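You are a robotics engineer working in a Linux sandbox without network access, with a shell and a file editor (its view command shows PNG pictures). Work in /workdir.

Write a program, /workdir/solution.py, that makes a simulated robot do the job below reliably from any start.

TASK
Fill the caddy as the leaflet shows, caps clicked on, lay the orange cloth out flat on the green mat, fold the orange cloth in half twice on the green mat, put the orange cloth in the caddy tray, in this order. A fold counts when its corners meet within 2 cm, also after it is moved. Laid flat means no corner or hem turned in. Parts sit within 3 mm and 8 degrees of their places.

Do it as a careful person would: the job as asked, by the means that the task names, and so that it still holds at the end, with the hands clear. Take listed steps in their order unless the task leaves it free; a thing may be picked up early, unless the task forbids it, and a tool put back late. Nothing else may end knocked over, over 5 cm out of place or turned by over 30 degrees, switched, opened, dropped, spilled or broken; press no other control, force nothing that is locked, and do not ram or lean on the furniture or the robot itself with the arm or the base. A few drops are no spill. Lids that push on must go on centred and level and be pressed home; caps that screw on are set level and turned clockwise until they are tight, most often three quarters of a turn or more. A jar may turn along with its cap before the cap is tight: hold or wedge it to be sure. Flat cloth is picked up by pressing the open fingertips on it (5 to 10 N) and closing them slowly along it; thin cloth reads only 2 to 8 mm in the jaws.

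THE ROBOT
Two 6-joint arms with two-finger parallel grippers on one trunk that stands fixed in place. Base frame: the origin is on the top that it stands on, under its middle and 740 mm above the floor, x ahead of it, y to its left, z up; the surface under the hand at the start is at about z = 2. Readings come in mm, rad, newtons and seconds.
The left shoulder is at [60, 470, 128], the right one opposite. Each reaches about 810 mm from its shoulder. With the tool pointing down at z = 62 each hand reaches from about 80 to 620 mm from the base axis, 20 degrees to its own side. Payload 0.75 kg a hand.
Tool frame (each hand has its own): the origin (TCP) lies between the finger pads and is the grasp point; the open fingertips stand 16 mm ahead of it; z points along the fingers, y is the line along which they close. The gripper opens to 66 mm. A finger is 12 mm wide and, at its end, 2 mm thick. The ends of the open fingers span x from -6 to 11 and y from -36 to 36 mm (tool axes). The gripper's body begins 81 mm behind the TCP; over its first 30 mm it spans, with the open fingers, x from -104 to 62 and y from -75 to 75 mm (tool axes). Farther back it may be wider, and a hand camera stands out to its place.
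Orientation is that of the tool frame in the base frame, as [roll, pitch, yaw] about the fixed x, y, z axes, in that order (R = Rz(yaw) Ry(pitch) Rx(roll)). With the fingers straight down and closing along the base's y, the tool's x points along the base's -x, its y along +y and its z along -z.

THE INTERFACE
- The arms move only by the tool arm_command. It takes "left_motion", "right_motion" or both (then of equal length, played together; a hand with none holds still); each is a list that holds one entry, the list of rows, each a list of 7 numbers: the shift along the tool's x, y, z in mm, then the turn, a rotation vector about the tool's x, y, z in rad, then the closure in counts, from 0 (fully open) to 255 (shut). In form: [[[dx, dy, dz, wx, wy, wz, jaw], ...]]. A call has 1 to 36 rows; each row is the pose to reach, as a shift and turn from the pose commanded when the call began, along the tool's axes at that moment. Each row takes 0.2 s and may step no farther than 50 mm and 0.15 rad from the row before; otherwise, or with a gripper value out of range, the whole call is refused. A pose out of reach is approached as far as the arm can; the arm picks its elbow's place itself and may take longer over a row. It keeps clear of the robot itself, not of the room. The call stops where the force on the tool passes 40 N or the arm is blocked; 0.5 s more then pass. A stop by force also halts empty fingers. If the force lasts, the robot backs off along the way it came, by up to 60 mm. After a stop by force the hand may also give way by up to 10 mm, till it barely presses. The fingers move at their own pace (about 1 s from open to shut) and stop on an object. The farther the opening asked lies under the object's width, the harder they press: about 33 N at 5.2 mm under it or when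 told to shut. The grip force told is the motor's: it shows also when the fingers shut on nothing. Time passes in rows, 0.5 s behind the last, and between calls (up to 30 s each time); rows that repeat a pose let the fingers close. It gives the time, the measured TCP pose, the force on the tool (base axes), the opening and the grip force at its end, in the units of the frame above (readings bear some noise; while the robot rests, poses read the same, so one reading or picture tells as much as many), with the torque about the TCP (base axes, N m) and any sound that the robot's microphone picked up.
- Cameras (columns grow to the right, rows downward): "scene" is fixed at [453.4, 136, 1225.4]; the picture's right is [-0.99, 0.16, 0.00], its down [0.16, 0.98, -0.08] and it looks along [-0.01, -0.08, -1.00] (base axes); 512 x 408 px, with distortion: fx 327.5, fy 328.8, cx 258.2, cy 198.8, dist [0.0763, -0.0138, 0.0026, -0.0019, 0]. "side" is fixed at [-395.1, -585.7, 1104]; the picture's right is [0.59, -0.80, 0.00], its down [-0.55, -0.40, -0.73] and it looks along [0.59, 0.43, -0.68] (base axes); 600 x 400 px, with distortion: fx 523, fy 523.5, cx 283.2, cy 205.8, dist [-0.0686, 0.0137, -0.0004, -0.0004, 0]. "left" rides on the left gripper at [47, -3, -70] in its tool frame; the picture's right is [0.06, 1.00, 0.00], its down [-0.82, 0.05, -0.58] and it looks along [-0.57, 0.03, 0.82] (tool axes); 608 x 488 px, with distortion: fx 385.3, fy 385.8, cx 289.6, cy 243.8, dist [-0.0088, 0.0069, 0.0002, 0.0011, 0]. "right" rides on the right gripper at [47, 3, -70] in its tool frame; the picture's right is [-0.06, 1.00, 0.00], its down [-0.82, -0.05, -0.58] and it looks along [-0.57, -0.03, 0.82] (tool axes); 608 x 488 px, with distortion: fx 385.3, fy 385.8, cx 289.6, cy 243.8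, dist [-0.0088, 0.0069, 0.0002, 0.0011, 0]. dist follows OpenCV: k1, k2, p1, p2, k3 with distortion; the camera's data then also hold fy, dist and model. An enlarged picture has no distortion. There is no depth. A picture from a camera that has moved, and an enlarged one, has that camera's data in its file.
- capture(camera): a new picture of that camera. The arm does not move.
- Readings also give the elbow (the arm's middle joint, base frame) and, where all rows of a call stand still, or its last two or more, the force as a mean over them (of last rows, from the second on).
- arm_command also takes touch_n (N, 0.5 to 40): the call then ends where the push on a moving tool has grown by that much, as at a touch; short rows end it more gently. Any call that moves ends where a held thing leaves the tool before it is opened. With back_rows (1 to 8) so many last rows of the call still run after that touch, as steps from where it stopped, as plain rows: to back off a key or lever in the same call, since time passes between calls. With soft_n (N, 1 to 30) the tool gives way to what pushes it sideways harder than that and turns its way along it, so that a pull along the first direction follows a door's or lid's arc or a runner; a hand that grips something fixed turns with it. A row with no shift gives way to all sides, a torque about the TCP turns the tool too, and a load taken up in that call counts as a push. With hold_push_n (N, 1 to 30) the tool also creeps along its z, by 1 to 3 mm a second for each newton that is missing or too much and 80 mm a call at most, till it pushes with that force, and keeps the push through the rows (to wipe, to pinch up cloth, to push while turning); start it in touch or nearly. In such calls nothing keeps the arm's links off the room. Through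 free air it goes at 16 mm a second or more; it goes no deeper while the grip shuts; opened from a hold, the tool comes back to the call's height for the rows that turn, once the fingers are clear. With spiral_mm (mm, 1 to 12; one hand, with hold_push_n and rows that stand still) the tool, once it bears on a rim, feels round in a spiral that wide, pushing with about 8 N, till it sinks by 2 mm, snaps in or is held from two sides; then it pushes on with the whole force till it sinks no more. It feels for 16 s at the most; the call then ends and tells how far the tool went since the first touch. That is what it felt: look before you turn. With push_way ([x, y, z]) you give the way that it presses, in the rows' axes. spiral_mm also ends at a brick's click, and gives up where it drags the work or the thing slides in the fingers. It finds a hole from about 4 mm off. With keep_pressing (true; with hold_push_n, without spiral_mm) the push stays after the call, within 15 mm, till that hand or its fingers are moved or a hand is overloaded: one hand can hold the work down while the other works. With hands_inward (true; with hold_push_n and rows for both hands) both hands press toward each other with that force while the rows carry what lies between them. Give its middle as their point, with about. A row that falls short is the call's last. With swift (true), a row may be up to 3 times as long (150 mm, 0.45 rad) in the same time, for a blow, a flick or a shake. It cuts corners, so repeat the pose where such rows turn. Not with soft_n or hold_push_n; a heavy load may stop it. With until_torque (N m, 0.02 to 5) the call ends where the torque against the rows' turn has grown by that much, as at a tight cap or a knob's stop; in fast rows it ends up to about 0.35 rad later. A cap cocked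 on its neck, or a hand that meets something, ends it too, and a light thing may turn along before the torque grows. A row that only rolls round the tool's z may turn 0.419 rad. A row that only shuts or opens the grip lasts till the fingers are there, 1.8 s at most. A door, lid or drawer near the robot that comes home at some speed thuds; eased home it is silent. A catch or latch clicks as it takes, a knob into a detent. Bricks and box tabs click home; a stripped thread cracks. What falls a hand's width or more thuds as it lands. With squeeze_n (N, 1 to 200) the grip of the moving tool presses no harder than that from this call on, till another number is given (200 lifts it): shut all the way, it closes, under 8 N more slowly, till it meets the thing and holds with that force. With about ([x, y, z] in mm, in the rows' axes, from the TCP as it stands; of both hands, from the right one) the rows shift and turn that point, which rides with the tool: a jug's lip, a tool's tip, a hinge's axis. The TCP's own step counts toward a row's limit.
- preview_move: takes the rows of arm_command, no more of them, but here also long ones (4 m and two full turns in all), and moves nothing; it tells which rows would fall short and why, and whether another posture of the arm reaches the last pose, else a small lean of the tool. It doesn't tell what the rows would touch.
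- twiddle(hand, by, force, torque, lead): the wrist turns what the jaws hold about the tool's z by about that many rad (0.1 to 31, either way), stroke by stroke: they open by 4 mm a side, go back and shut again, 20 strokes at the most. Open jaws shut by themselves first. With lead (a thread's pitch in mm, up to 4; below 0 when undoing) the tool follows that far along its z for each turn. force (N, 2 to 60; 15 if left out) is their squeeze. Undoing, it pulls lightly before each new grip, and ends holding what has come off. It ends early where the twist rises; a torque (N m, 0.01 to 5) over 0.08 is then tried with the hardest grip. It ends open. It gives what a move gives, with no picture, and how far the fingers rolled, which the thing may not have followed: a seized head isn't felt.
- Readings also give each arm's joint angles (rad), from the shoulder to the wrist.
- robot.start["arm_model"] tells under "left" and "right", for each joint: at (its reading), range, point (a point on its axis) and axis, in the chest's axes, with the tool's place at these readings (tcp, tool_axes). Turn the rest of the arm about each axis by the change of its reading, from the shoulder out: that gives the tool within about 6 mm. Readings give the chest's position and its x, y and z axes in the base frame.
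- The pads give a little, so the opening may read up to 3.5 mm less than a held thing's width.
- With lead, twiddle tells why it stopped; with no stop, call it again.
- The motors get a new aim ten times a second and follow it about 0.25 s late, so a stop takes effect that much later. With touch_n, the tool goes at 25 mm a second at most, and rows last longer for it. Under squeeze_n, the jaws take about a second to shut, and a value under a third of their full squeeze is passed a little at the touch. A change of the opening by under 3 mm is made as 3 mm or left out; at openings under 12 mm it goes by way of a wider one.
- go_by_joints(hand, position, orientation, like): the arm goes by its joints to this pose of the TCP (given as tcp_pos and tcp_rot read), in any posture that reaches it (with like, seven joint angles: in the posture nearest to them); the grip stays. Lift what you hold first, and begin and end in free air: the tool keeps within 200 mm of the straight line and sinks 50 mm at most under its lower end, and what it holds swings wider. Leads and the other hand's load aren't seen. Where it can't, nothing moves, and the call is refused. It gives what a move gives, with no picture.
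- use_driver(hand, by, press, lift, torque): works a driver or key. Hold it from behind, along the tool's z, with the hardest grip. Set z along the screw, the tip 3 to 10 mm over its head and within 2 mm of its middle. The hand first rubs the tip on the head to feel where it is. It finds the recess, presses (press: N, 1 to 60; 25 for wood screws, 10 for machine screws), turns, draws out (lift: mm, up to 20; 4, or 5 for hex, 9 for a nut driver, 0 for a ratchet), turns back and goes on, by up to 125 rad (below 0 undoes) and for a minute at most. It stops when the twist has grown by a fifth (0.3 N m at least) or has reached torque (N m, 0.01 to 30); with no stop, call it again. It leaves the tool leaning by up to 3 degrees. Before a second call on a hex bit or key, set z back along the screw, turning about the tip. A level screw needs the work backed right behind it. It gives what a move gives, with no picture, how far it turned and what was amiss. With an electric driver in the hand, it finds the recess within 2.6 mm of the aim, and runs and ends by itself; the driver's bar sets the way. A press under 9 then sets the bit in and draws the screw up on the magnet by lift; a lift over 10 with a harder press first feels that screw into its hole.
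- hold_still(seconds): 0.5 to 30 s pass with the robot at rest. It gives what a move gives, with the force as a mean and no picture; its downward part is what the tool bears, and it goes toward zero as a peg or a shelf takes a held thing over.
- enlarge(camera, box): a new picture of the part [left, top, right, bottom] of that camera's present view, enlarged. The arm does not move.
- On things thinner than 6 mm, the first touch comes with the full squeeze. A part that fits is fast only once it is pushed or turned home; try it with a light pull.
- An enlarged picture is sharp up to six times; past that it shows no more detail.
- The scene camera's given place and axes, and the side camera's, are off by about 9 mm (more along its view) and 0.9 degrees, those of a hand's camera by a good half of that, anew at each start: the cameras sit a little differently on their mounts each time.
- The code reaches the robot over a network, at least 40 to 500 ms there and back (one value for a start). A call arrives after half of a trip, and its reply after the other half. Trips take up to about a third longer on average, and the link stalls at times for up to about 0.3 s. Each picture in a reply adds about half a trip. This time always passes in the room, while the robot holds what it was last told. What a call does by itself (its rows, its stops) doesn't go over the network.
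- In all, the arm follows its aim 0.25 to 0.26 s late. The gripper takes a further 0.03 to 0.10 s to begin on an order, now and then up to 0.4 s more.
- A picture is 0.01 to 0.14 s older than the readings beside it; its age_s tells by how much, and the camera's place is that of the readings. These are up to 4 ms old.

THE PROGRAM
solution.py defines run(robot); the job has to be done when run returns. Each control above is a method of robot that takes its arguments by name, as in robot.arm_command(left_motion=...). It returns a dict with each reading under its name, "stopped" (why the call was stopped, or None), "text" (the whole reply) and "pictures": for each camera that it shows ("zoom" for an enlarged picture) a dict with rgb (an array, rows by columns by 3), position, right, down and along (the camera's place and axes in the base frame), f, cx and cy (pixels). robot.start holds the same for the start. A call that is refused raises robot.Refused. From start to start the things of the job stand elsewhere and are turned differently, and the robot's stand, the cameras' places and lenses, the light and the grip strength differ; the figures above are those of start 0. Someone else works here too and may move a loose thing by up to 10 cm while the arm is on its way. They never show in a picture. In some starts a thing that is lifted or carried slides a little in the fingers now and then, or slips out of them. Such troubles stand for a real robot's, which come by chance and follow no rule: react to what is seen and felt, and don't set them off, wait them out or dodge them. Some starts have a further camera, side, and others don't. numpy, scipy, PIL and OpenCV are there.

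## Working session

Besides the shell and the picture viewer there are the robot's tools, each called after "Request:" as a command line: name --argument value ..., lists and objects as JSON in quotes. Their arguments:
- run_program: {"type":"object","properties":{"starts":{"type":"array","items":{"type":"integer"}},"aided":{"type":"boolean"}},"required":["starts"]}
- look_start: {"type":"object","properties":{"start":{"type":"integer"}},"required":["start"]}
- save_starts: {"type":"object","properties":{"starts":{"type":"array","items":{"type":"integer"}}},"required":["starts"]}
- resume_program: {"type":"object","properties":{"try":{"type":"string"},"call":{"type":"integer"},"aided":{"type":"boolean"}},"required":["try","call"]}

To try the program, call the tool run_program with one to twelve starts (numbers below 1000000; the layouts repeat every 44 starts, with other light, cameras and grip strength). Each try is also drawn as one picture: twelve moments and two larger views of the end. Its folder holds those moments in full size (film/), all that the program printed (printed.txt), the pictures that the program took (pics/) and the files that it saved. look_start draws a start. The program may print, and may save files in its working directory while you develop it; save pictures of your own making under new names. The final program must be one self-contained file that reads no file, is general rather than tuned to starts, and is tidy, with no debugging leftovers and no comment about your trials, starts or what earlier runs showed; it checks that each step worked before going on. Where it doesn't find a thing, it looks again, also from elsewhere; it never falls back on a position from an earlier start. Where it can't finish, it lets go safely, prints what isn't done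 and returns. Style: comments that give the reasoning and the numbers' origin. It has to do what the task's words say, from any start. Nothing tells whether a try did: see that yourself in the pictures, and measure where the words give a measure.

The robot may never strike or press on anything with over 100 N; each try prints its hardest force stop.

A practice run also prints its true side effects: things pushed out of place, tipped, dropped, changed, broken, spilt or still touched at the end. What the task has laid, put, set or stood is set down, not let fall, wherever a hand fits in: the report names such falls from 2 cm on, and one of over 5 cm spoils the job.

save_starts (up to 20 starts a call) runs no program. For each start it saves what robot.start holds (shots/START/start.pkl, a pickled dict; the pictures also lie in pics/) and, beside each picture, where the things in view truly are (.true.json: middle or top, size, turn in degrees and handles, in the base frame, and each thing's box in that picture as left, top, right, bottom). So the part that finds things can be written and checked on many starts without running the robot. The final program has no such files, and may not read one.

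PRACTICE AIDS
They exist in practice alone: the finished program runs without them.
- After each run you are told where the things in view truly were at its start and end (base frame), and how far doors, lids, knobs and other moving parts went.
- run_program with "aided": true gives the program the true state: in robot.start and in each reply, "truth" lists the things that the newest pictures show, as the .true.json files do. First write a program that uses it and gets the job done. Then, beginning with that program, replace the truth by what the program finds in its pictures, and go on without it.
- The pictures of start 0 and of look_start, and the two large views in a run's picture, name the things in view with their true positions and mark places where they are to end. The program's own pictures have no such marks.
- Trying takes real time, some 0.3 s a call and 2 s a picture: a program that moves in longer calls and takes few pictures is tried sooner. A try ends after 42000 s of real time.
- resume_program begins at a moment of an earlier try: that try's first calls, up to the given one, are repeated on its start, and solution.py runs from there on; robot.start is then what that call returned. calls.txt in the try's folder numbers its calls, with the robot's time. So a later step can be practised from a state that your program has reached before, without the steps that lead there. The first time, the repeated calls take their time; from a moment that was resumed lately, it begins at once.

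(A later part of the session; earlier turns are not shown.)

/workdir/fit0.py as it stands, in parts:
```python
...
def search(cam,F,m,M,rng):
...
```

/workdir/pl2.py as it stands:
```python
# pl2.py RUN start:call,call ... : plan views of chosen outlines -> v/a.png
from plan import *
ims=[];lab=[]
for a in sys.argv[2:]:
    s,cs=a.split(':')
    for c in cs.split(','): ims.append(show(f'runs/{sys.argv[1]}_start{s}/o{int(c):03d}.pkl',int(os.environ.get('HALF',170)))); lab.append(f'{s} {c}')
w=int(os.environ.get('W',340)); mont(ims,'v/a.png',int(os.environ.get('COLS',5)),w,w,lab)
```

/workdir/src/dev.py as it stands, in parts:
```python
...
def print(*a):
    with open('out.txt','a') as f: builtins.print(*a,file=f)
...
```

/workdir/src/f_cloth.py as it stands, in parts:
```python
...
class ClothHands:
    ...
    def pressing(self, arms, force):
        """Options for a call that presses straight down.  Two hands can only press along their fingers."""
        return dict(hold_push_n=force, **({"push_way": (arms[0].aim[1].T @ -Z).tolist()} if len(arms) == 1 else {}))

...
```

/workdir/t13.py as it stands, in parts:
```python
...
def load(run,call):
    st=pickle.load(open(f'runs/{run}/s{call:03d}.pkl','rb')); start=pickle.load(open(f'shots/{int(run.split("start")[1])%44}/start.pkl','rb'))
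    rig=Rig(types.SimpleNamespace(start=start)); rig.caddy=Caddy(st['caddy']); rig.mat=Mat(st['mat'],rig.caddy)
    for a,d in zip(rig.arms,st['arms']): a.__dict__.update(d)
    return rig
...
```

Request:
run_program --starts '[2,4,7,9,10,14,19,22,26,38]' --aided true

```text
start 2: the program ran to its end; ended at 975 s after 577 calls; force stops 0; side effects: none; picture: runs/050_start2/film.png
truly, at the start (base frame, mm): screen spray middle [657.0, 304.0, 45.0], turned -129.0 degrees; putty pot middle [499.0, 484.0, 22.0], turned -152.0 degrees; red dust brush middle [663.0, 216.0, 39.0], turned -74.0 degrees; yellow swab tube middle [504.0, 308.0, 35.0], turned -109.0 degrees; teal spray cap middle [672.0, 74.0, 13.0], turned -77.0 degrees; purple pot cap middle [609.0, 366.0, 5.0], turned -14.0 degrees; black tube cap middle [547.0, 377.0, 7.0], turned -16.0 degrees; orange cloth middle [294.0, -376.0, 21.0], its own corners [[261.0, -414.0, 1.0], [331.0, -473.0, 1.0], [273.0, -443.0, 45.0], [328.0, -278.0, 1.0]], 22% lying open; green mat top [374.0, -40.0, 2.0], turned -90.0 degrees; caddy tray top [306.0, 280.0, 4.0], turned -90.0 degrees; yellow mended phone middle [467.0, 755.0, 77.0], turned -90.0 degrees; green mended phone middle [467.0, 675.0, 77.0], turned -90.0 degrees; test charger middle [345.0, 795.0, 19.0], turned -90.0 degrees; blue mended phone middle [467.0, 835.0, 77.0], turned -90.0 degrees; black mended phone middle [467.0, 595.0, 77.0], turned -90.0 degrees; charging lead plug middle [324.0, 602.0, 4.0], turned 0.0 degrees
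truly, at the end (base frame, mm): screen spray middle [657.0, 304.0, 45.0], turned -129.0 degrees; putty pot middle [499.0, 484.0, 22.0], turned -152.0 degrees; red dust brush middle [663.0, 216.0, 39.0], turned -74.0 degrees; yellow swab tube middle [504.0, 308.0, 35.0], turned -109.0 degrees; teal spray cap middle [672.0, 74.0, 13.0], turned -77.0 degrees; purple pot cap middle [609.0, 366.0, 5.0], turned -14.0 degrees; black tube cap middle [547.0, 377.0, 7.0], turned -16.0 degrees; orange cloth middle [297.0, -81.0, 10.0], its own corners [[380.0, -132.0, 3.0], [344.0, 71.0, 16.0], [341.0, -163.0, 3.0], [255.0, -241.0, 14.0]], 42% lying open; green mat top [374.0, -40.0, 2.0], turned -90.0 degrees; caddy tray top [306.0, 280.0, 4.0], turned -90.0 degrees; care caddy middle [337.0, 280.0, 12.0], turned -90.0 degrees; white charging lead middle [303.0, 494.0, 2.0]; white charging lead middle [225.0, 494.0, 2.0]; white charging lead middle [381.0, 494.0, 2.0]; black mended phone middle [467.0, 595.0, 77.0], turned -90.0 degrees; charging lead plug middle [282.0, 602.0, 4.0], turned 0.0 degrees

start 4: the program ran to its end; ended at 842 s after 474 calls; force stops 0; side effects: none; picture: runs/050_start4/film.png
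truly, at the start (base frame, mm): screen spray middle [591.0, 235.0, 45.0], turned 178.0 degrees; putty pot middle [669.0, 275.0, 22.0], turned -3.0 degrees; red dust brush middle [560.0, 317.0, 39.0], turned -81.0 degrees; yellow swab tube middle [461.0, 411.0, 35.0], turned 150.0 degrees; teal spray cap middle [656.0, -19.0, 13.0], turned -50.0 degrees; purple pot cap middle [680.0, 442.0, 5.0], turned -62.0 degrees; black tube cap middle [689.0, 157.0, 7.0], turned 75.0 degrees; orange cloth middle [283.0, -396.0, 15.0], its own corners [[262.0, -416.0, 1.0], [351.0, -465.0, 1.0], [293.0, -464.0, 33.0], [276.0, -298.0, 1.0]], 21% lying open; green mat top [374.0, -40.0, 2.0], turned -90.0 degrees; caddy tray top [306.0, 280.0, 4.0], turned -90.0 degrees; yellow mended phone middle [467.0, 755.0, 77.0], turned -90.0 degrees; green mended phone middle [467.0, 675.0, 77.0], turned -90.0 degrees; test charger middle [345.0, 795.0, 19.0], turned -90.0 degrees; blue mended phone middle [467.0, 835.0, 77.0], turned -90.0 degrees; black mended phone middle [467.0, 595.0, 77.0], turned -90.0 degrees; charging lead plug middle [324.0, 602.0, 4.0], turned 0.0 degrees
truly, at the end (base frame, mm): screen spray middle [591.0, 235.0, 45.0], turned 178.0 degrees; putty pot middle [669.0, 275.0, 22.0], turned -3.0 degrees; red dust brush middle [560.0, 317.0, 39.0], turned -81.0 degrees; yellow swab tube middle [461.0, 411.0, 35.0], turned 150.0 degrees; teal spray cap middle [656.0, -19.0, 13.0], turned -50.0 degrees; purple pot cap middle [680.0, 442.0, 5.0], turned -62.0 degrees; black tube cap middle [689.0, 157.0, 7.0], turned 75.0 degrees; orange cloth middle [309.0, 281.0, 8.0], its own corners [[276.0, 194.0, 13.0], [266.0, 202.0, 13.0], [266.0, 197.0, 5.0], [263.0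, 209.0, 12.0]], 26% lying open; green mat top [374.0, -40.0, 2.0], turned -90.0 degrees; caddy tray top [306.0, 280.0, 4.0], turned -90.0 degrees; white charging lead middle [225.0, 494.0, 2.0]; white charging lead middle [303.0, 494.0, 2.0]; care caddy middle [337.0, 280.0, 12.0], turned -90.0 degrees; charging lead plug middle [204.0, 602.0, 4.0], turned 0.0 degrees; white charging lead middle [381.0, 494.0, 2.0]; charging lead plug middle [246.0, 602.0, 4.0], turned 0.0 degrees

start 7: the program ran to its end; ended at 731 s after 472 calls; force stops 0; side effects: none; picture: runs/050_start7/film.png
truly, at the start (base frame, mm): screen spray middle [516.0, 224.0, 45.0], turned 170.0 degrees; putty pot middle [618.0, 28.0, 22.0], turned -177.0 degrees; red dust brush middle [602.0, 236.0, 39.0], turned -61.0 degrees; yellow swab tube middle [598.0, 448.0, 35.0], turned 93.0 degrees; teal spray cap middle [697.0, 256.0, 13.0], turned -52.0 degrees; purple pot cap middle [524.0, 317.0, 5.0], turned 71.0 degrees; black tube cap middle [540.0, 388.0, 7.0], turned -141.0 degrees; orange cloth middle [391.0, -390.0, 26.0], its own corners [[351.0, -417.0, 1.0], [417.0, -475.0, 16.0], [384.0, -468.0, 29.0], [425.0, -294.0, 3.0]], 18% lying open; green mat top [374.0, -40.0, 2.0], turned -90.0 degrees; caddy tray top [306.0, 280.0, 4.0], turned -90.0 degrees; test charger middle [345.0, 795.0, 19.0], turned -90.0 degrees; yellow mended phone middle [467.0, 755.0, 77.0], turned -90.0 degrees; green mended phone middle [467.0, 675.0, 77.0], turned -90.0 degrees; blue mended phone middle [467.0, 835.0, 77.0], turned -90.0 degrees; charging lead plug middle [282.0, 602.0, 4.0], turned 0.0 degrees; charging lead plug middle [324.0, 602.0, 4.0], turned 0.0 degrees
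truly, at the end (base frame, mm): screen spray middle [516.0, 224.0, 45.0], turned 170.0 degrees; putty pot middle [618.0, 28.0, 22.0], turned -177.0 degrees; red dust brush middle [602.0, 236.0, 39.0], turned -61.0 degrees; yellow swab tube middle [598.0, 448.0, 35.0], turned 93.0 degrees; teal spray cap middle [697.0, 256.0, 13.0], turned -52.0 degrees; purple pot cap middle [524.0, 317.0, 5.0], turned 71.0 degrees; black tube cap middle [540.0, 388.0, 7.0], turned -141.0 degrees; orange cloth middle [313.0, 285.0, 7.0], its own corners [[282.0, 201.0, 15.0], [281.0, 206.0, 13.0], [274.0, 200.0, 5.0], [277.0, 200.0, 6.0]], 26% lying open; green mat top [374.0, -40.0, 2.0], turned -90.0 degrees; caddy tray top [306.0, 280.0, 4.0], turned -90.0 degrees; white charging lead middle [225.0, 494.0, 2.0]; white charging lead middle [303.0, 494.0, 2.0]; care caddy middle [337.0, 280.0, 12.0], turned -90.0 degrees; charging lead plug middle [204.0, 602.0, 4.0], turned 0.0 degrees; white charging lead middle [381.0, 494.0, 2.0]; charging lead plug middle [246.0, 602.0, 4.0], turned 0.0 degrees

start 9: the program ran to its end; ended at 659 s after 470 calls; force stops 0; side effects: none; picture: runs/050_start9/film.png
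truly, at the start (base frame, mm): screen spray middle [560.0, 211.0, 45.0], turned -65.0 degrees; putty pot middle [559.0, 459.0, 22.0], turned -73.0 degrees; red dust brush middle [542.0, 346.0, 39.0], turned -116.0 degrees; yellow swab tube middle [657.0, 203.0, 35.0], turned 74.0 degrees; teal spray cap middle [474.0, 450.0, 13.0], turned -63.0 degrees; purple pot cap middle [633.0, 7.0, 5.0], turned -84.0 degrees; black tube cap middle [635.0, 327.0, 7.0], turned 54.0 degrees; orange cloth middle [354.0, -392.0, 23.0], its own corners [[329.0, -436.0, 1.0], [405.0, -491.0, 1.0], [346.0, -469.0, 20.0], [328.0, -303.0, 1.0]], 21% lying open; green mat top [374.0, -40.0, 2.0], turned -90.0 degrees; caddy tray top [306.0, 280.0, 4.0], turned -90.0 degrees; test charger middle [345.0, 795.0, 19.0], turned -90.0 degrees; yellow mended phone middle [467.0, 755.0, 77.0], turned -90.0 degrees; green mended phone middle [467.0, 675.0, 77.0], turned -90.0 degrees; blue mended phone middle [467.0, 835.0, 77.0], turned -90.0 degrees; charging lead plug middle [282.0, 602.0, 4.0], turned 0.0 degrees; charging lead plug middle [246.0, 602.0, 4.0], turned 0.0 degrees
truly, at the end (base frame, mm): screen spray middle [560.0, 211.0, 45.0], turned -65.0 degrees; putty pot middle [559.0, 459.0, 22.0], turned -73.0 degrees; red dust brush middle [542.0, 346.0, 39.0], turned -116.0 degrees; yellow swab tube middle [657.0, 203.0, 35.0], turned 74.0 degrees; teal spray cap middle [474.0, 450.0, 13.0], turned -63.0 degrees; purple pot cap middle [633.0, 7.0, 5.0], turned -84.0 degrees; black tube cap middle [635.0, 327.0, 7.0], turned 54.0 degrees; orange cloth middle [370.0, -66.0, 4.0], its own corners [[236.0, 62.0, 5.0], [495.0, 49.0, 4.0], [510.0, -197.0, 4.0], [267.0, -178.0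, 3.0]], 93% lying open; green mat top [374.0, -40.0, 2.0], turned -90.0 degrees; caddy tray top [306.0, 280.0, 4.0], turned -90.0 degrees; care caddy middle [337.0, 280.0, 12.0], turned -90.0 degrees; caddy leaflet middle [647.0, -276.0, 133.0], turned -90.0 degrees

start 10: the program ran to its end; ended at 908 s after 574 calls; force stops 0; side effects: none; picture: runs/050_start10/film.png
truly, at the start (base frame, mm): screen spray middle [661.0, 253.0, 45.0], turned -46.0 degrees; putty pot middle [625.0, -15.0, 22.0], turned 48.0 degrees; red dust brush middle [581.0, 103.0, 39.0], turned -122.0 degrees; yellow swab tube middle [577.0, 416.0, 35.0], turned 78.0 degrees; teal spray cap middle [543.0, 273.0, 13.0], turned -173.0 degrees; purple pot cap middle [538.0, 167.0, 5.0], turned 30.0 degrees; black tube cap middle [475.0, 413.0, 7.0], turned -12.0 degrees; orange cloth middle [324.0, -454.0, 23.0], its own corners [[289.0, -455.0, 1.0], [329.0, -543.0, 1.0], [270.0, -472.0, 40.0], [378.0, -355.0, 2.0]], 19% lying open; green mat top [374.0, -90.0, 2.0], turned -90.0 degrees; caddy tray top [306.0, 230.0, 4.0], turned -90.0 degrees; test charger middle [345.0, 745.0, 19.0], turned -90.0 degrees; yellow mended phone middle [467.0, 705.0, 77.0], turned -90.0 degrees; blue mended phone middle [467.0, 785.0, 77.0], turned -90.0 degrees; green mended phone middle [467.0, 625.0, 77.0], turned -90.0 degrees; white mended phone middle [467.0, 865.0, 77.0], turned -90.0 degrees; black mended phone middle [467.0, 545.0, 77.0], turned -90.0 degrees
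truly, at the end (base frame, mm): screen spray middle [661.0, 253.0, 45.0], turned -46.0 degrees; putty pot middle [625.0, -15.0, 22.0], turned 48.0 degrees; red dust brush middle [581.0, 103.0, 39.0], turned -122.0 degrees; yellow swab tube middle [577.0, 416.0, 35.0], turned 78.0 degrees; teal spray cap middle [543.0, 273.0, 13.0], turned -173.0 degrees; purple pot cap middle [538.0, 167.0, 5.0], turned 30.0 degrees; black tube cap middle [475.0, 413.0, 7.0], turned -12.0 degrees; orange cloth middle [349.0, -55.0, 4.0], its own corners [[484.0, 76.0, 3.0], [490.0, -187.0, 4.0], [216.0, -189.0, 10.0], [211.0, 83.0, 8.0]], 95% lying open; green mat top [374.0, -90.0, 2.0], turned -90.0 degrees; caddy tray top [306.0, 230.0, 4.0], turned -90.0 degrees; caddy leaflet middle [646.0, -335.0, 133.0], turned -90.0 degrees; care caddy middle [337.0, 230.0, 12.0], turned -90.0 degrees; white charging lead middle [381.0, 444.0, 2.0]; white charging lead middle [303.0, 444.0, 2.0]

start 14: the program ran to its end; ended at 945 s after 580 calls; force stops 0; side effects: none; picture: runs/050_start14/film.png
truly, at the start (base frame, mm): screen spray middle [506.0, 259.0, 45.0], turned -78.0 degrees; putty pot middle [670.0, 296.0, 22.0], turned 136.0 degrees; red dust brush middle [524.0, 202.0, 39.0], turned -87.0 degrees; yellow swab tube middle [524.0, 508.0, 35.0], turned 11.0 degrees; teal spray cap middle [695.0, 86.0, 13.0], turned -30.0 degrees; purple pot cap middle [565.0, 392.0, 5.0], turned 52.0 degrees; black tube cap middle [594.0, 86.0, 7.0], turned 19.0 degrees; orange cloth middle [421.0, -372.0, 23.0], its own corners [[379.0, -409.0, 1.0], [418.0, -478.0, 1.0], [376.0, -410.0, 45.0], [470.0, -321.0, 1.0]], 19% lying open; green mat top [374.0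, -40.0, 2.0], turned -90.0 degrees; caddy tray top [306.0, 280.0, 4.0], turned -90.0 degrees; yellow mended phone middle [467.0, 755.0, 77.0], turned -90.0 degrees; green mended phone middle [467.0, 675.0, 77.0], turned -90.0 degrees; test charger middle [345.0, 795.0, 19.0], turned -90.0 degrees; blue mended phone middle [467.0, 835.0, 77.0], turned -90.0 degrees; black mended phone middle [467.0, 595.0, 77.0], turned -90.0 degrees; charging lead plug middle [324.0, 602.0, 4.0], turned 0.0 degrees
truly, at the end (base frame, mm): screen spray middle [506.0, 259.0, 45.0], turned -78.0 degrees; putty pot middle [670.0, 296.0, 22.0], turned 136.0 degrees; red dust brush middle [524.0, 202.0, 39.0], turned -87.0 degrees; yellow swab tube middle [524.0, 508.0, 35.0], turned 11.0 degrees; teal spray cap middle [695.0, 86.0, 13.0], turned -30.0 degrees; purple pot cap middle [565.0, 392.0, 5.0], turned 52.0 degrees; black tube cap middle [594.0, 86.0, 7.0], turned 19.0 degrees; orange cloth middle [312.0, -100.0, 15.0], its own corners [[287.0, -160.0, 8.0], [368.0, -233.0, 15.0], [368.0, -102.0, 5.0], [308.0, 77.0, 3.0]], 37% lying open; green mat top [374.0, -40.0, 2.0], turned -90.0 degrees; caddy tray top [306.0, 280.0, 4.0], turned -90.0 degrees; care caddy middle [337.0, 280.0, 12.0], turned -90.0 degrees; white charging lead middle [303.0, 494.0, 2.0]; white charging lead middle [225.0, 494.0, 2.0]; white charging lead middle [381.0, 494.0, 2.0]; black mended phone middle [467.0, 595.0, 77.0], turned -90.0 degrees; charging lead plug middle [282.0, 602.0, 4.0], turned 0.0 degrees

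start 19: the program ran to its end; ended at 872 s after 590 calls; force stops 0; side effects: none; picture: runs/050_start19/film.png
truly, at the start (base frame, mm): screen spray middle [699.0, 282.0, 45.0], turned 176.0 degrees; putty pot middle [658.0, 363.0, 22.0], turned -29.0 degrees; red dust brush middle [547.0, 263.0, 39.0], turned -75.0 degrees; yellow swab tube middle [508.0, 252.0, 35.0], turned -173.0 degrees; teal spray cap middle [502.0, 379.0, 13.0], turned 120.0 degrees; purple pot cap middle [485.0, 478.0, 5.0], turned -19.0 degrees; black tube cap middle [686.0, 82.0, 7.0], turned 86.0 degrees; orange cloth middle [356.0, -383.0, 25.0], its own corners [[330.0, -424.0, 1.0], [412.0, -464.0, 1.0], [356.0, -461.0, 21.0], [365.0, -308.0, 1.0]], 20% lying open; green mat top [374.0, -40.0, 2.0], turned -90.0 degrees; caddy tray top [306.0, 280.0, 4.0], turned -90.0 degrees; test charger middle [345.0, 795.0, 19.0], turned -90.0 degrees; yellow mended phone middle [467.0, 755.0, 77.0], turned -90.0 degrees; green mended phone middle [467.0, 675.0, 77.0], turned -90.0 degrees; blue mended phone middle [467.0, 835.0, 77.0], turned -90.0 degrees; charging lead plug middle [282.0, 602.0, 4.0], turned 0.0 degrees; charging lead plug middle [324.0, 602.0, 4.0], turned 0.0 degrees
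truly, at the end (base frame, mm): screen spray middle [699.0, 282.0, 45.0], turned 176.0 degrees; putty pot middle [658.0, 363.0, 22.0], turned -29.0 degrees; red dust brush middle [547.0, 263.0, 39.0], turned -75.0 degrees; yellow swab tube middle [508.0, 252.0, 35.0], turned -173.0 degrees; teal spray cap middle [502.0, 379.0, 13.0], turned 120.0 degrees; purple pot cap middle [485.0, 478.0, 5.0], turned -19.0 degrees; black tube cap middle [686.0, 82.0, 7.0], turned 86.0 degrees; orange cloth middle [336.0, -117.0, 6.0], its own corners [[299.0, -311.0, 8.0], [471.0, -122.0, 12.0], [299.0, 75.0, 14.0], [361.0, -113.0, 6.0]], 55% lying open; green mat top [374.0, -40.0, 2.0], turned -90.0 degrees; caddy tray top [306.0, 280.0, 4.0], turned -90.0 degrees; care caddy middle [337.0, 280.0, 12.0], turned -90.0 degrees; caddy leaflet middle [647.0, -285.0, 133.0], turned -90.0 degrees

start 22: the program ran to its end; ended at 593 s after 373 calls; force stops 0; side effects: none; picture: runs/050_start22/film.png
truly, at the start (base frame, mm): screen spray middle [578.0, 436.0, 45.0], turned 147.0 degrees; putty pot middle [495.0, 419.0, 22.0], turned -105.0 degrees; red dust brush middle [691.0, 193.0, 39.0], turned -90.0 degrees; yellow swab tube middle [664.0, 59.0, 35.0], turned 82.0 degrees; teal spray cap middle [680.0, 261.0, 13.0], turned -9.0 degrees; purple pot cap middle [534.0, 332.0, 5.0], turned -100.0 degrees; black tube cap middle [606.0, 118.0, 7.0], turned -120.0 degrees; orange cloth middle [316.0, -370.0, 20.0], its own corners [[283.0, -399.0, 1.0], [365.0, -457.0, 1.0], [299.0, -436.0, 21.0], [313.0, -280.0, 1.0]], 20% lying open; green mat top [374.0, -40.0, 2.0], turned -90.0 degrees; caddy tray top [306.0, 280.0, 4.0], turned -90.0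 degrees; test charger middle [345.0, 795.0, 19.0], turned -90.0 degrees; yellow mended phone middle [467.0, 755.0, 77.0], turned -90.0 degrees; green mended phone middle [467.0, 675.0, 77.0], turned -90.0 degrees; blue mended phone middle [467.0, 835.0, 77.0], turned -90.0 degrees; charging lead plug middle [324.0, 602.0, 4.0], turned 0.0 degrees; charging lead plug middle [282.0, 602.0, 4.0], turned 0.0 degrees
truly, at the end (base frame, mm): screen spray middle [578.0, 436.0, 45.0], turned 147.0 degrees; putty pot middle [495.0, 419.0, 22.0], turned -105.0 degrees; red dust brush middle [691.0, 193.0, 39.0], turned -90.0 degrees; yellow swab tube middle [664.0, 59.0, 35.0], turned 82.0 degrees; teal spray cap middle [680.0, 261.0, 13.0], turned -9.0 degrees; purple pot cap middle [534.0, 332.0, 5.0], turned -100.0 degrees; black tube cap middle [606.0, 118.0, 7.0], turned -120.0 degrees; orange cloth middle [352.0, -61.0, 5.0], its own corners [[496.0, 54.0, 5.0], [220.0, 66.0, 3.0], [220.0, -197.0, 3.0], [493.0, -169.0, 3.0]], 88% lying open; green mat top [374.0, -40.0, 2.0], turned -90.0 degrees; caddy tray top [306.0, 280.0, 4.0], turned -90.0 degrees; white charging lead middle [303.0, 494.0, 2.0]; white charging lead middle [225.0, 494.0, 2.0]; white charging lead middle [381.0, 494.0, 2.0]; care caddy middle [337.0, 280.0, 12.0], turned -90.0 degrees; black mended phone middle [467.0, 595.0, 77.0], turned -90.0 degrees; charging lead plug middle [282.0, 602.0, 4.0], turned 0.0 degrees

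start 26: the program ran to its end; ended at 58 s after 34 calls; force stops 0; side effects: none; picture: runs/050_start26/film.png
truly, at the start (base frame, mm): screen spray middle [660.0, 297.0, 45.0], turned 61.0 degrees; putty pot middle [688.0, 61.0, 22.0], turned -71.0 degrees; red dust brush middle [600.0, 271.0, 39.0], turned -101.0 degrees; yellow swab tube middle [629.0, 79.0, 35.0], turned 121.0 degrees; teal spray cap middle [524.0, 273.0, 13.0], turned -169.0 degrees; purple pot cap middle [522.0, 198.0, 5.0], turned 103.0 degrees; black tube cap middle [626.0, 201.0, 7.0], turned -59.0 degrees; orange cloth middle [350.0, -439.0, 21.0], its own corners [[340.0, -459.0, 1.0], [418.0, -509.0, 17.0], [354.0, -506.0, 21.0], [366.0, -367.0, 5.0]], 20% lying open; green mat top [374.0, -90.0, 2.0], turned -90.0 degrees; caddy tray top [306.0, 230.0, 4.0], turned -90.0 degrees; yellow mended phone middle [467.0, 705.0, 77.0], turned -90.0 degrees; blue mended phone middle [467.0, 785.0, 77.0], turned -90.0 degrees; test charger middle [345.0, 745.0, 19.0], turned -90.0 degrees; green mended phone middle [467.0, 625.0, 77.0], turned -90.0 degrees; white mended phone middle [467.0, 865.0, 77.0], turned -90.0 degrees; black mended phone middle [467.0, 545.0, 77.0], turned -90.0 degrees
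truly, at the end (base frame, mm): screen spray middle [660.0, 297.0, 45.0], turned 61.0 degrees; putty pot middle [688.0, 61.0, 22.0], turned -71.0 degrees; red dust brush middle [600.0, 271.0, 39.0], turned -101.0 degrees; yellow swab tube middle [629.0, 79.0, 35.0], turned 121.0 degrees; teal spray cap middle [524.0, 273.0, 13.0], turned -169.0 degrees; purple pot cap middle [522.0, 198.0, 5.0], turned 103.0 degrees; black tube cap middle [626.0, 201.0, 7.0], turned -59.0 degrees; orange cloth middle [350.0, -439.0, 21.0], its own corners [[340.0, -459.0, 1.0], [418.0, -509.0, 17.0], [354.0, -506.0, 21.0], [366.0, -367.0, 5.0]], 20% lying open; green mat top [374.0, -90.0, 2.0], turned -90.0 degrees; caddy tray top [306.0, 230.0, 4.0], turned -90.0 degrees; white charging lead middle [303.0, 444.0, 2.0]; white charging lead middle [225.0, 444.0, 2.0]; white charging lead middle [381.0, 444.0, 2.0]; black mended phone middle [467.0, 545.0, 77.0], turned -90.0 degrees; charging lead plug middle [282.0, 552.0, 4.0], turned 0.0 degrees; charging lead plug middle [324.0, 552.0, 4.0], turned 0.0 degrees

start 38: the program ran to its end; ended at 889 s after 575 calls; force stops 0; side effects: none; picture: runs/050_start38/film.png
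truly, at the start (base frame, mm): screen spray middle [619.0, 83.0, 45.0], turned -108.0 degrees; putty pot middle [523.0, 134.0, 22.0], turned 31.0 degrees; red dust brush middle [509.0, 207.0, 39.0], turned -100.0 degrees; yellow swab tube middle [463.0, 348.0, 35.0], turned 18.0 degrees; teal spray cap middle [685.0, 154.0, 13.0], turned -50.0 degrees; purple pot cap middle [696.0, 227.0, 5.0], turned -83.0 degrees; black tube cap middle [686.0, 109.0, 7.0], turned 69.0 degrees; orange cloth middle [315.0, -457.0, 21.0], its own corners [[271.0, -486.0, 1.0], [320.0, -558.0, 1.0], [276.0, -512.0, 46.0], [389.0, -376.0, 4.0]], 20% lying open; green mat top [374.0, -140.0, 2.0], turned -90.0 degrees; caddy tray top [306.0, 180.0, 4.0], turned -90.0 degrees; yellow mended phone middle [467.0, 655.0, 77.0], turned -90.0 degrees; blue mended phone middle [467.0, 735.0, 77.0], turned -90.0 degrees; test charger middle [345.0, 695.0, 19.0], turned -90.0 degrees; green mended phone middle [467.0, 575.0, 77.0], turned -90.0 degrees; white mended phone middle [467.0, 815.0, 77.0], turned -90.0 degrees; black mended phone middle [467.0, 495.0, 77.0], turned -90.0 degrees
truly, at the end (base frame, mm): screen spray middle [619.0, 83.0, 45.0], turned -108.0 degrees; putty pot middle [523.0, 134.0, 22.0], turned 31.0 degrees; red dust brush middle [509.0, 207.0, 39.0], turned -100.0 degrees; yellow swab tube middle [463.0, 348.0, 35.0], turned 18.0 degrees; teal spray cap middle [685.0, 154.0, 13.0], turned -50.0 degrees; purple pot cap middle [696.0, 227.0, 5.0], turned -83.0 degrees; black tube cap middle [686.0, 109.0, 7.0], turned 69.0 degrees; orange cloth middle [321.0, -96.0, 7.0], its own corners [[241.0, 52.0, 4.0], [435.0, -89.0, 13.0], [305.0, -291.0, 12.0], [379.0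, -81.0, 20.0]], 46% lying open; green mat top [374.0, -140.0, 2.0], turned -90.0 degrees; caddy tray top [306.0, 180.0, 4.0], turned -90.0 degrees; care caddy middle [337.0, 180.0, 12.0], turned -90.0 degrees; caddy leaflet middle [648.0, -380.0, 133.0], turned -90.0 degrees; white charging lead middle [303.0, 394.0, 2.0]; white charging lead middle [381.0, 394.0, 2.0]
```

```bash
cd /workdir; python3 kl.py 050 all | cut -c1-1300
```

```text
2  VARIANT 1 #38[0.17/0.22]. #60[0.41/0.43] P(c1:12 c3:5).t282/219 #87[0.46/0.47] P(c0:3 c3:4)xxx !the pinch missed the cloth #135[0.44/0.45] P(c1:17 c3:5).t289/219 #162[0.46/0.47] P(c0:3 c3:43)x.t183/149 #199[0.60/0.63]. #217[0.39/0.4] P(c1:3 c3:8).t303/247 #242[0.46/0.48] P(c1:4 c3:32).t299/272 #266[0.49/0.51] P(c1:2 c3:3).t299/270 #290[0.49/0.51] P(c1:2 c3:42).t300/286 #313[0.49/0.5] P(c1:2 c3:12).t295/267 #337[0.48/0.49] P(c1:3 c3:27).t292/278 #360[0.48/0.49]. #377[0.51/0.53] P(c1:6 c3:6).t290/247 #405[0.57/0.6] P(c1:31 c3:40)x.t306/294 #440[0.54/0.58] P(c1:53 c3:14).t279/248 #466[0.51/0.54] P(c1:36 c3:55)x.t297/272 #501[0.47/0.5] P(c1:30 c3:3).t298/261 #528[0.46/0.5] P(c1:8 c3:37)x.t300/276 #562[0.42/0.45].
4  VARIANT 0 #38[0.19/0.21]. !a move was stopped: stopped in r #53[0.20/0.2]. #74[0.38/0.38] P(c1:25 c3:2).t299/182 #104[0.53/0.54] P(c2:2 c3:5).t219/190 !a move was stopped: stopped in r #131[0.92/0.93] SMOOTH #147[0.95/0.95] SMOOTH #165[0.96/0.99] SMOOTH #184[0.97/0.99] SMOOTH #203[0.97/0.98] P(c3:3 c0:2).xx !the pinch missed the cloth #245[0.94/0.95] SMOOTH #260[0.98/0.98] SMOOTH #278[0.98/0.98] SMOOTH #297[0.98/1.0] SMOOTH #316[0.99/0.98] P(c3:2 c0:4)x.t208/193 #354[0.95/0.97] SMOOTH #370[0.97/0.97] SMOOTH #388[0.98/0.99] SMOOTH #404[0.98/1.0] FLAT. box [280. 145.] fill 0.958 hidden 27 box [136. 137.] fill 0.986 hidden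 0 box [147. 139.] fill 0.947 hidden 0 END
7  VARIANT 0 #38[0.16/0.18]. #58[0.27/0.29]. #76[0.31/0.34]. #96[0.32/0.35] P(c2:59 c0:13).t293/190 #125[0.38/0.4]. #143[0.47/0.49] P(c1:2 c3:3).t306/263 #167[0.55/0.58] P(c2:8 c3:6)x !a hand has no room there #190[0.55/0.57] P(c1:2 c3:45).t299/271 #214[0.53/0.55] P(c1:1 c2:4)x.t221/187 #249[0.89/0.9] SMOOTH #266[0.93/0.96] SMOOTH #284[0.95/0.95] SMOOTH #302[0.96/0.98] SMOOTH #318[0.96/0.97] P(c1:1 c0:3).t219/199 #347[0.96/0.98] SMOOTH #363[0.96/0.98] SMOOTH #378[0.98/1.0] SMOOTH #393[0.98/0.98] SMOOTH #408[0.98/0.99] FLAT. box [282. 147.] fill 0.961 hidden 35 box [141. 137.] fill 0.950 hidden 0 box [147. 137.] fill 0.957 hidden 0 END
9  VARIANT 0 #38[0.17/0.21]. #54[0.35/0.36]. #76[0.43/0.45] P(c0:39 c2:85).t301/232 #104[0.39/0.41] P(c0:1 c2:3)xx.t229/181 #157[0.60/0.62] P(c1:3 c2:41).t220/193 #189[0.89/0.9] SMOOTH #207[0.95/0.96] SMOOTH #223[0.93/0.94] SMOOTH #241[0.96/0.98] SMOOTH #259[0.96/0.97] P(c1:1 c0:4).t218/201 #288[0.93/0.94] SMOOTH #304[0.97/0.98] SMOOTH #322[0.97/0.98] SMOOTH #338[0.99/1.0] SMOOTH #356[0.99/1.0] P(c1:3 c2:2).t211/195 #383[0.91/0.91] SMOOTH #401[0.94/0.94] SMOOTH #418[0.98/0.99] SMOOTH #436[0.98/0.99] SMOOTH #454[0.97/0.97] P(c1:3 c0:3)x !a move was stopped: out of reach
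10  VARIANT 1 #38[0.17/0.19]. !a move was stopped: stopped in r #53[0.17/0.19]. !the right hand cannot reach [314 #75[0.16/0.18]. #94[0.33/0.35]. #114[0.35/0.37] P(c1:3 c3:2).t297/251 #143[0.43/0.46] P(c1:2 c3:54).t292/249 #174[0.45/0.49] P(c1:3 c3:2).t307/266 #201[0.46/0.5]xx. #237[0.31/0.33] P(c3:53 c1:4).t301/235 #264[0.47/0.47]. #286[0.39/0.42] P(c1:2 c3:2).t305/263 #315[0.46/0.49] P(c1:2 c3:47)xx.t294/271 #356[0.50/0.52] P(c1:2 c3:2).t310/267 #384[0.46/0.5] P(c1:2 c3:49).t300/286 #411[0.47/0.5] P(c1:4 c3:6).t303/277 #439[0.45/0.49] P(c1:2 c3:41)xx.t288/260 #486[0.50/0.54]. #506[0.37/0.4] P(c3:2 c1:3).t301/242 #533[0.62/0.62] P(c3:4 c2:11).t243/229 #561[0.92/0.95] SMOOTH
14  VARIANT 1 #38[0.17/0.19]. #58[0.58/0.59] P(c1:45 c3:5)x.t300/257 #92[0.53/0.55] P(c1:32 c3:3).t306/276 #116[0.50/0.51] P(c1:15 c3:3).t302/272 #139[0.55/0.55] P(c2:4 c3:2).t312/232 #170[0.34/0.38] P(c1:71 c2:3).t297/213 #200[0.53/0.55] P(c0:3 c2:3)x.t306/264 #235[0.42/0.44]. #252[0.35/0.37] P(c0:2 c2:18).t298/270 #274[0.52/0.54] P(c0:33 c2:25).t295/266 #299[0.53/0.55] P(c0:3 c2:22).t306/263 #324[0.51/0.54] P(c0:6 c2:59). !a move was stopped: stopped in r #345[0.50/0.51] P(c3:42 c2:45).t181/163 #377[0.53/0.56] P(c0:19 c2:14). !a move was stopped: stopped in r #400[0.46/0.49]x. #430[0.41/0.44] P(c1:17 c0:7).t169/163 #460[0.41/0.44] P(c2:30 c0:3)x.t292/234 #498[0.48/0.5] P(c2:4 c0:3)xx !a move was stopped: stopped in r #525[0.48/0.5] P(c2:3 c0:4)x.t306/247 #565[0.26/0.3].
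19  VARIANT 1 #38[0.16/0.2]. #57[0.27/0.3]. !a move was stopped: stopped in r #74[0.27/0.3]. #95[0.60/0.62] P(c3:2 c1:2).t300/272 #122[0.58/0.61] P(c3:78 c1:13).t303/267 #148[0.51/0.55] P(c3:2 c1:12).t299/262 #176[0.54/0.57] P(c3:3 c1:36)x !a move was stopped: stopped in r #197[0.53/0.56] P(c3:48 c1:44)x.t293/259 #234[0.55/0.58] P(c3:4 c1:60).t301/277 #260[0.52/0.54]x. #289[0.41/0.44] P(c0:12 c2:4)x.t299/248 #325[0.48/0.5] P(c0:11 c2:40). !a move was stopped: stopped in r #348[0.43/0.46]x. #376[0.43/0.46] P(c0:1 c2:11)x.t294/238 #411[0.44/0.46] P(c0:40 c2:7)xxx !the pinch missed the cloth #449[0.42/0.45] P(c0:79 c2:6)xx. !a move was stopped: stopped in r #501[0.20/0.23]. #519[0.24/0.28]. #535[0.23/0.28]. #558[0.37/0.41] P(c2:9 c0:11)x.t281/233
22  VARIANT 0 #38[0.16/0.2]. #58[0.38/0.39] P(c1:16 c3:2).t301/231 #85[0.40/0.43] P(c1:13 c3:36)xxx !the pinch missed the cloth #129[0.39/0.42] P(c1:35 c3:3).t299/243 #155[0.45/0.48] P(c1:3 c3:2).t302/266 #180[0.46/0.48] P(c1:2 c0:5)x.t208/186 #214[0.93/0.94] SMOOTH #232[0.96/0.98] SMOOTH #250[0.97/0.99] SMOOTH #268[0.98/1.0] SMOOTH #287[0.97/0.99] P(c1:3 c2:3).t222/207 #317[0.96/0.96] SMOOTH #332[0.97/0.97] SMOOTH #350[0.98/0.98] FLAT. !a move was stopped: stopped in r
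26 
38  VARIANT 1 #38[0.18/0.2]. #58[0.47/0.48] P(c1:2 c3:17). !a move was stopped: stopped in r #79[0.47/0.48] P(c1:0 c3:17).t300/215 !a hand has no room there #105[0.47/0.47] P(c1:40 c3:10).t295/239 !a hand has no room there #132[0.45/0.45] P(c1:5 c3:24).t292/228 #157[0.42/0.43]. #174[0.45/0.46] P(c1:41 c3:34).t300/243 !a hand has no room there #200[0.48/0.48]x. #225[0.45/0.48] P(c2:2 c0:2).t293/251 #250[0.42/0.44] P(c2:4 c0:44).t306/292 #273[0.44/0.46] P(c1:14 c0:10).t234/207 #299[0.83/0.85] P(c3:69 c0:3)xx.t219/174 #342[0.70/0.71] P(c1:13 c0:21).t181/175 #370[0.81/0.83] P(c2:10 c0:4)x.t298/250 #408[0.52/0.55]x. #434[0.34/0.36] P(c2:92 c0:5).t261/227 #465[0.36/0.39]. !a move was stopped: out of reach #495[0.13/0.16]x. #521[0.39/0.41] P(c0:10 c2:20).t297/257 #546[0.45/0.48] P(c0:22 c2:8)x.t289/263
```

```bash
cd /workdir; tail -8 runs/050_start26/out.txt | cut -c1-200; cat > st.py <<'E'
"""stops of a run: st.py RUN"""
import pickle,glob,sys,re,numpy as np
for f in sorted(glob.glob(f'/workdir/runs/{sys.argv[1]}_start*/log.pkl')):
    L=pickle.load(open(f,'rb')); s=f.split('start')[1].split('/')[0]
    for i,d in enumerate(L):
        m=re.search(r'\(row \d+: ([^)]*\)?[^)]*)\)',d.get('text','')) if 'out of reach' in d.get('text','') else None
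        if (d.get('stopped') and 'touch_n' not in d['kw']) or m:
            kw=d['kw']; hs=[h for h in('left','right') if h+'_motion' in kw]
            print(s,i+1,re.sub(r'stopped in |\(the readings.*','',str(d.get('stopped')))[:90],m.group(1)[:70] if m else '',{k:v for k,v in kw.items() if k in('hold_push_n',)},*[f"{h[0]}{np.round(d[h+'_tcp_pos']).astype(int).tolist()}F{np.round(d[h+'_wrist_force']).astype(int).tolist()}n{len(kw[h+'_motion'][0])}".replace(' ','') for h in hs])
E
python3 st.py 050 | cut -c1-250
```

```text
         ~~~^^^^^
  File "solution.py", line 2585, in job
    r=rig.robot; r.quiet=True; DEV['shots']=0; rig.survey(); save_state(); rig.caddy.empty=set(); w=Folding(rig)
                                               ~~~~~~~~~~^^
  File "solution.py", line 910, in survey
    raise Trouble("the %s hand's camera could not be calibrated" % arm.name)
<run_path>.Trouble: the right hand's camera could not be calibrated

10 45 row 6 (right hand): the held thing left the tool; the commanded pose is now the measured o  {} r[357,-415,146]F[0,0,0]n16
10 89 None joint 2 at its end (1 is at the shoulder); short by 5.0 mm and 0.0 rad {'hold_push_n': 4} r[326,65,17]F[-1,-5,8]n6
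10 109 None joint 2 at its end (1 is at the shoulder); short by 3.0 mm and 0.0 rad {'hold_push_n': 4} r[328,64,17]F[-1,-5,7]n6
10 278 None joint 2 at its end (1 is at the shoulder); short by 3.0 mm and 0.0 rad {'hold_push_n': 4} r[329,65,18]F[-1,-4,7]n6
14 336 row 3 (left hand): the held thing left the tool; the commanded pose is now the measured on  {} l[416,27,74]F[-2,2,0]n17 r[402,-232,77]F[1,1,1]n17
14 390 row 4 (left hand): the held thing left the tool; the commanded pose is now the measured on  {} l[333,92,84]F[2,-2,1]n16 r[179,-156,89]F[0,0,0]n16
14 517 row 2 (right hand): the held thing left the tool; the commanded pose is now the measured o  {} r[428,-237,52]F[2,1,0]n2
19 52 None joint 2 at its end (1 is at the shoulder); short by 3.0 mm and 0.0 rad {'hold_push_n': 4} r[326,65,19]F[1,-1,6]n6
19 66 row 4 (right hand): the held thing left the tool; the commanded pose is now the measured o  {} r[328,29,48]F[-4,-11,-1]n24
19 90 None joint 2 at its end (1 is at the shoulder); short by 0.0 mm and 0.0 rad {'hold_push_n': 4} r[328,63,19]F[0,0,8]n6
19 189 row 2 (right hand): the held thing left the tool; the commanded pose is now the measured o  {} r[292,-259,51]F[-2,-1,0]n2
19 283 None joint 2 at its end (1 is at the shoulder); short by 1.0 mm and 0.0 rad {'hold_push_n': 4} r[324,65,19]F[-1,-5,8]n6
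19 338 row 4 (left hand): the held thing left the tool; the commanded pose is now the measured on  {} l[412,39,98]F[-4,7,-2]n17 r[397,-258,100]F[1,1,0]n17
19 371 None joint 2 at its end (1 is at the shoulder); short by 5.0 mm and 0.0 rad {'hold_push_n': 4} r[325,66,19]F[-1,-4,6]n6
19 485 row 1 (right hand): the held thing left the tool; the commanded pose is now the measured o  {} r[166,-207,322]F[0,-2,-2]n1
19 514 None joint 2 at its end (1 is at the shoulder); short by 1.0 mm and 0.0 rad {'hold_push_n': 4} r[326,61,19]F[-2,-4,4]n6
19 530 None joint 2 at its end (1 is at the shoulder); short by 5.0 mm and 0.0 rad {'hold_push_n': 4} r[323,59,18]F[-1,-3,8]n6
19 549 None joint 2 at its end (1 is at the shoulder); short by 2.0 mm and 0.0 rad {'hold_push_n': 4} r[321,64,19]F[-2,-5,9]n6
22 53 None joint 2 at its end (1 is at the shoulder); short by 4.0 mm and 0.0 rad {'hold_push_n': 4} r[330,62,22]F[-1,-6,10]n6
22 365 row 2 (left hand): the held thing left the tool; the commanded pose is now the measured on  {} l[228,-53,54]F[3,-7,2]n2 r[467,-61,55]F[-7,-7,-1]n2
38 70 row 4 (left hand): the held thing left the tool; the commanded pose is now the measured on  {} l[293,13,86]F[2,-3,0]n16 r[340,-202,86]F[3,2,0]n16
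38 473 None joint 6 at its end (1 is at the shoulder); short by 6.0 mm and 0.052 r {} r[292,-414,350]F[-4,0,-6]n15
38 474 None joint 6 at its end (1 is at the shoulder); short by 11.0 mm and 0.087  {} r[292,-414,350]F[-4,0,-6]n6
4 45 row 4 (right hand): the held thing left the tool; the commanded pose is now the measured o  {} r[257,-357,90]F[1,-1,0]n16
4 69 None joint 2 at its end (1 is at the shoulder); short by 3.0 mm and 0.0 rad {'hold_push_n': 4} r[328,63,19]F[-1,-5,8]n6
4 119 row 18 (left hand): the held thing left the tool; the commanded pose is now the measured o  {} l[220,57,34]F[1,0,0]n18 r[223,-182,40]F[1,1,0]n18
9 49 None joint 2 at its end (1 is at the shoulder); short by 1.0 mm and 0.0 rad {'hold_push_n': 4} r[324,68,22]F[-3,-9,6]n6
9 468 None the arm would meet the other arm; short by 32.0 mm and 0.017 rad {} r[256,34,63]F[2,3,-2]n3
9 470 None the arm would meet the other arm; short by 23.0 mm and 0.017 rad {} l[470,28,34]F[0,-1,-3]n4 r[257,35,72]F[0,-1,-3]n4
```

```bash
cd /workdir && W=280 COLS=6 HALF=215 python3 pl2.py 050 2:60,87,135,242,266,405 10:114,143,174,315,356,533 14:58,92,116,139,170,200 19:95,122,148,176,325,376
```

```text
(no output)
```

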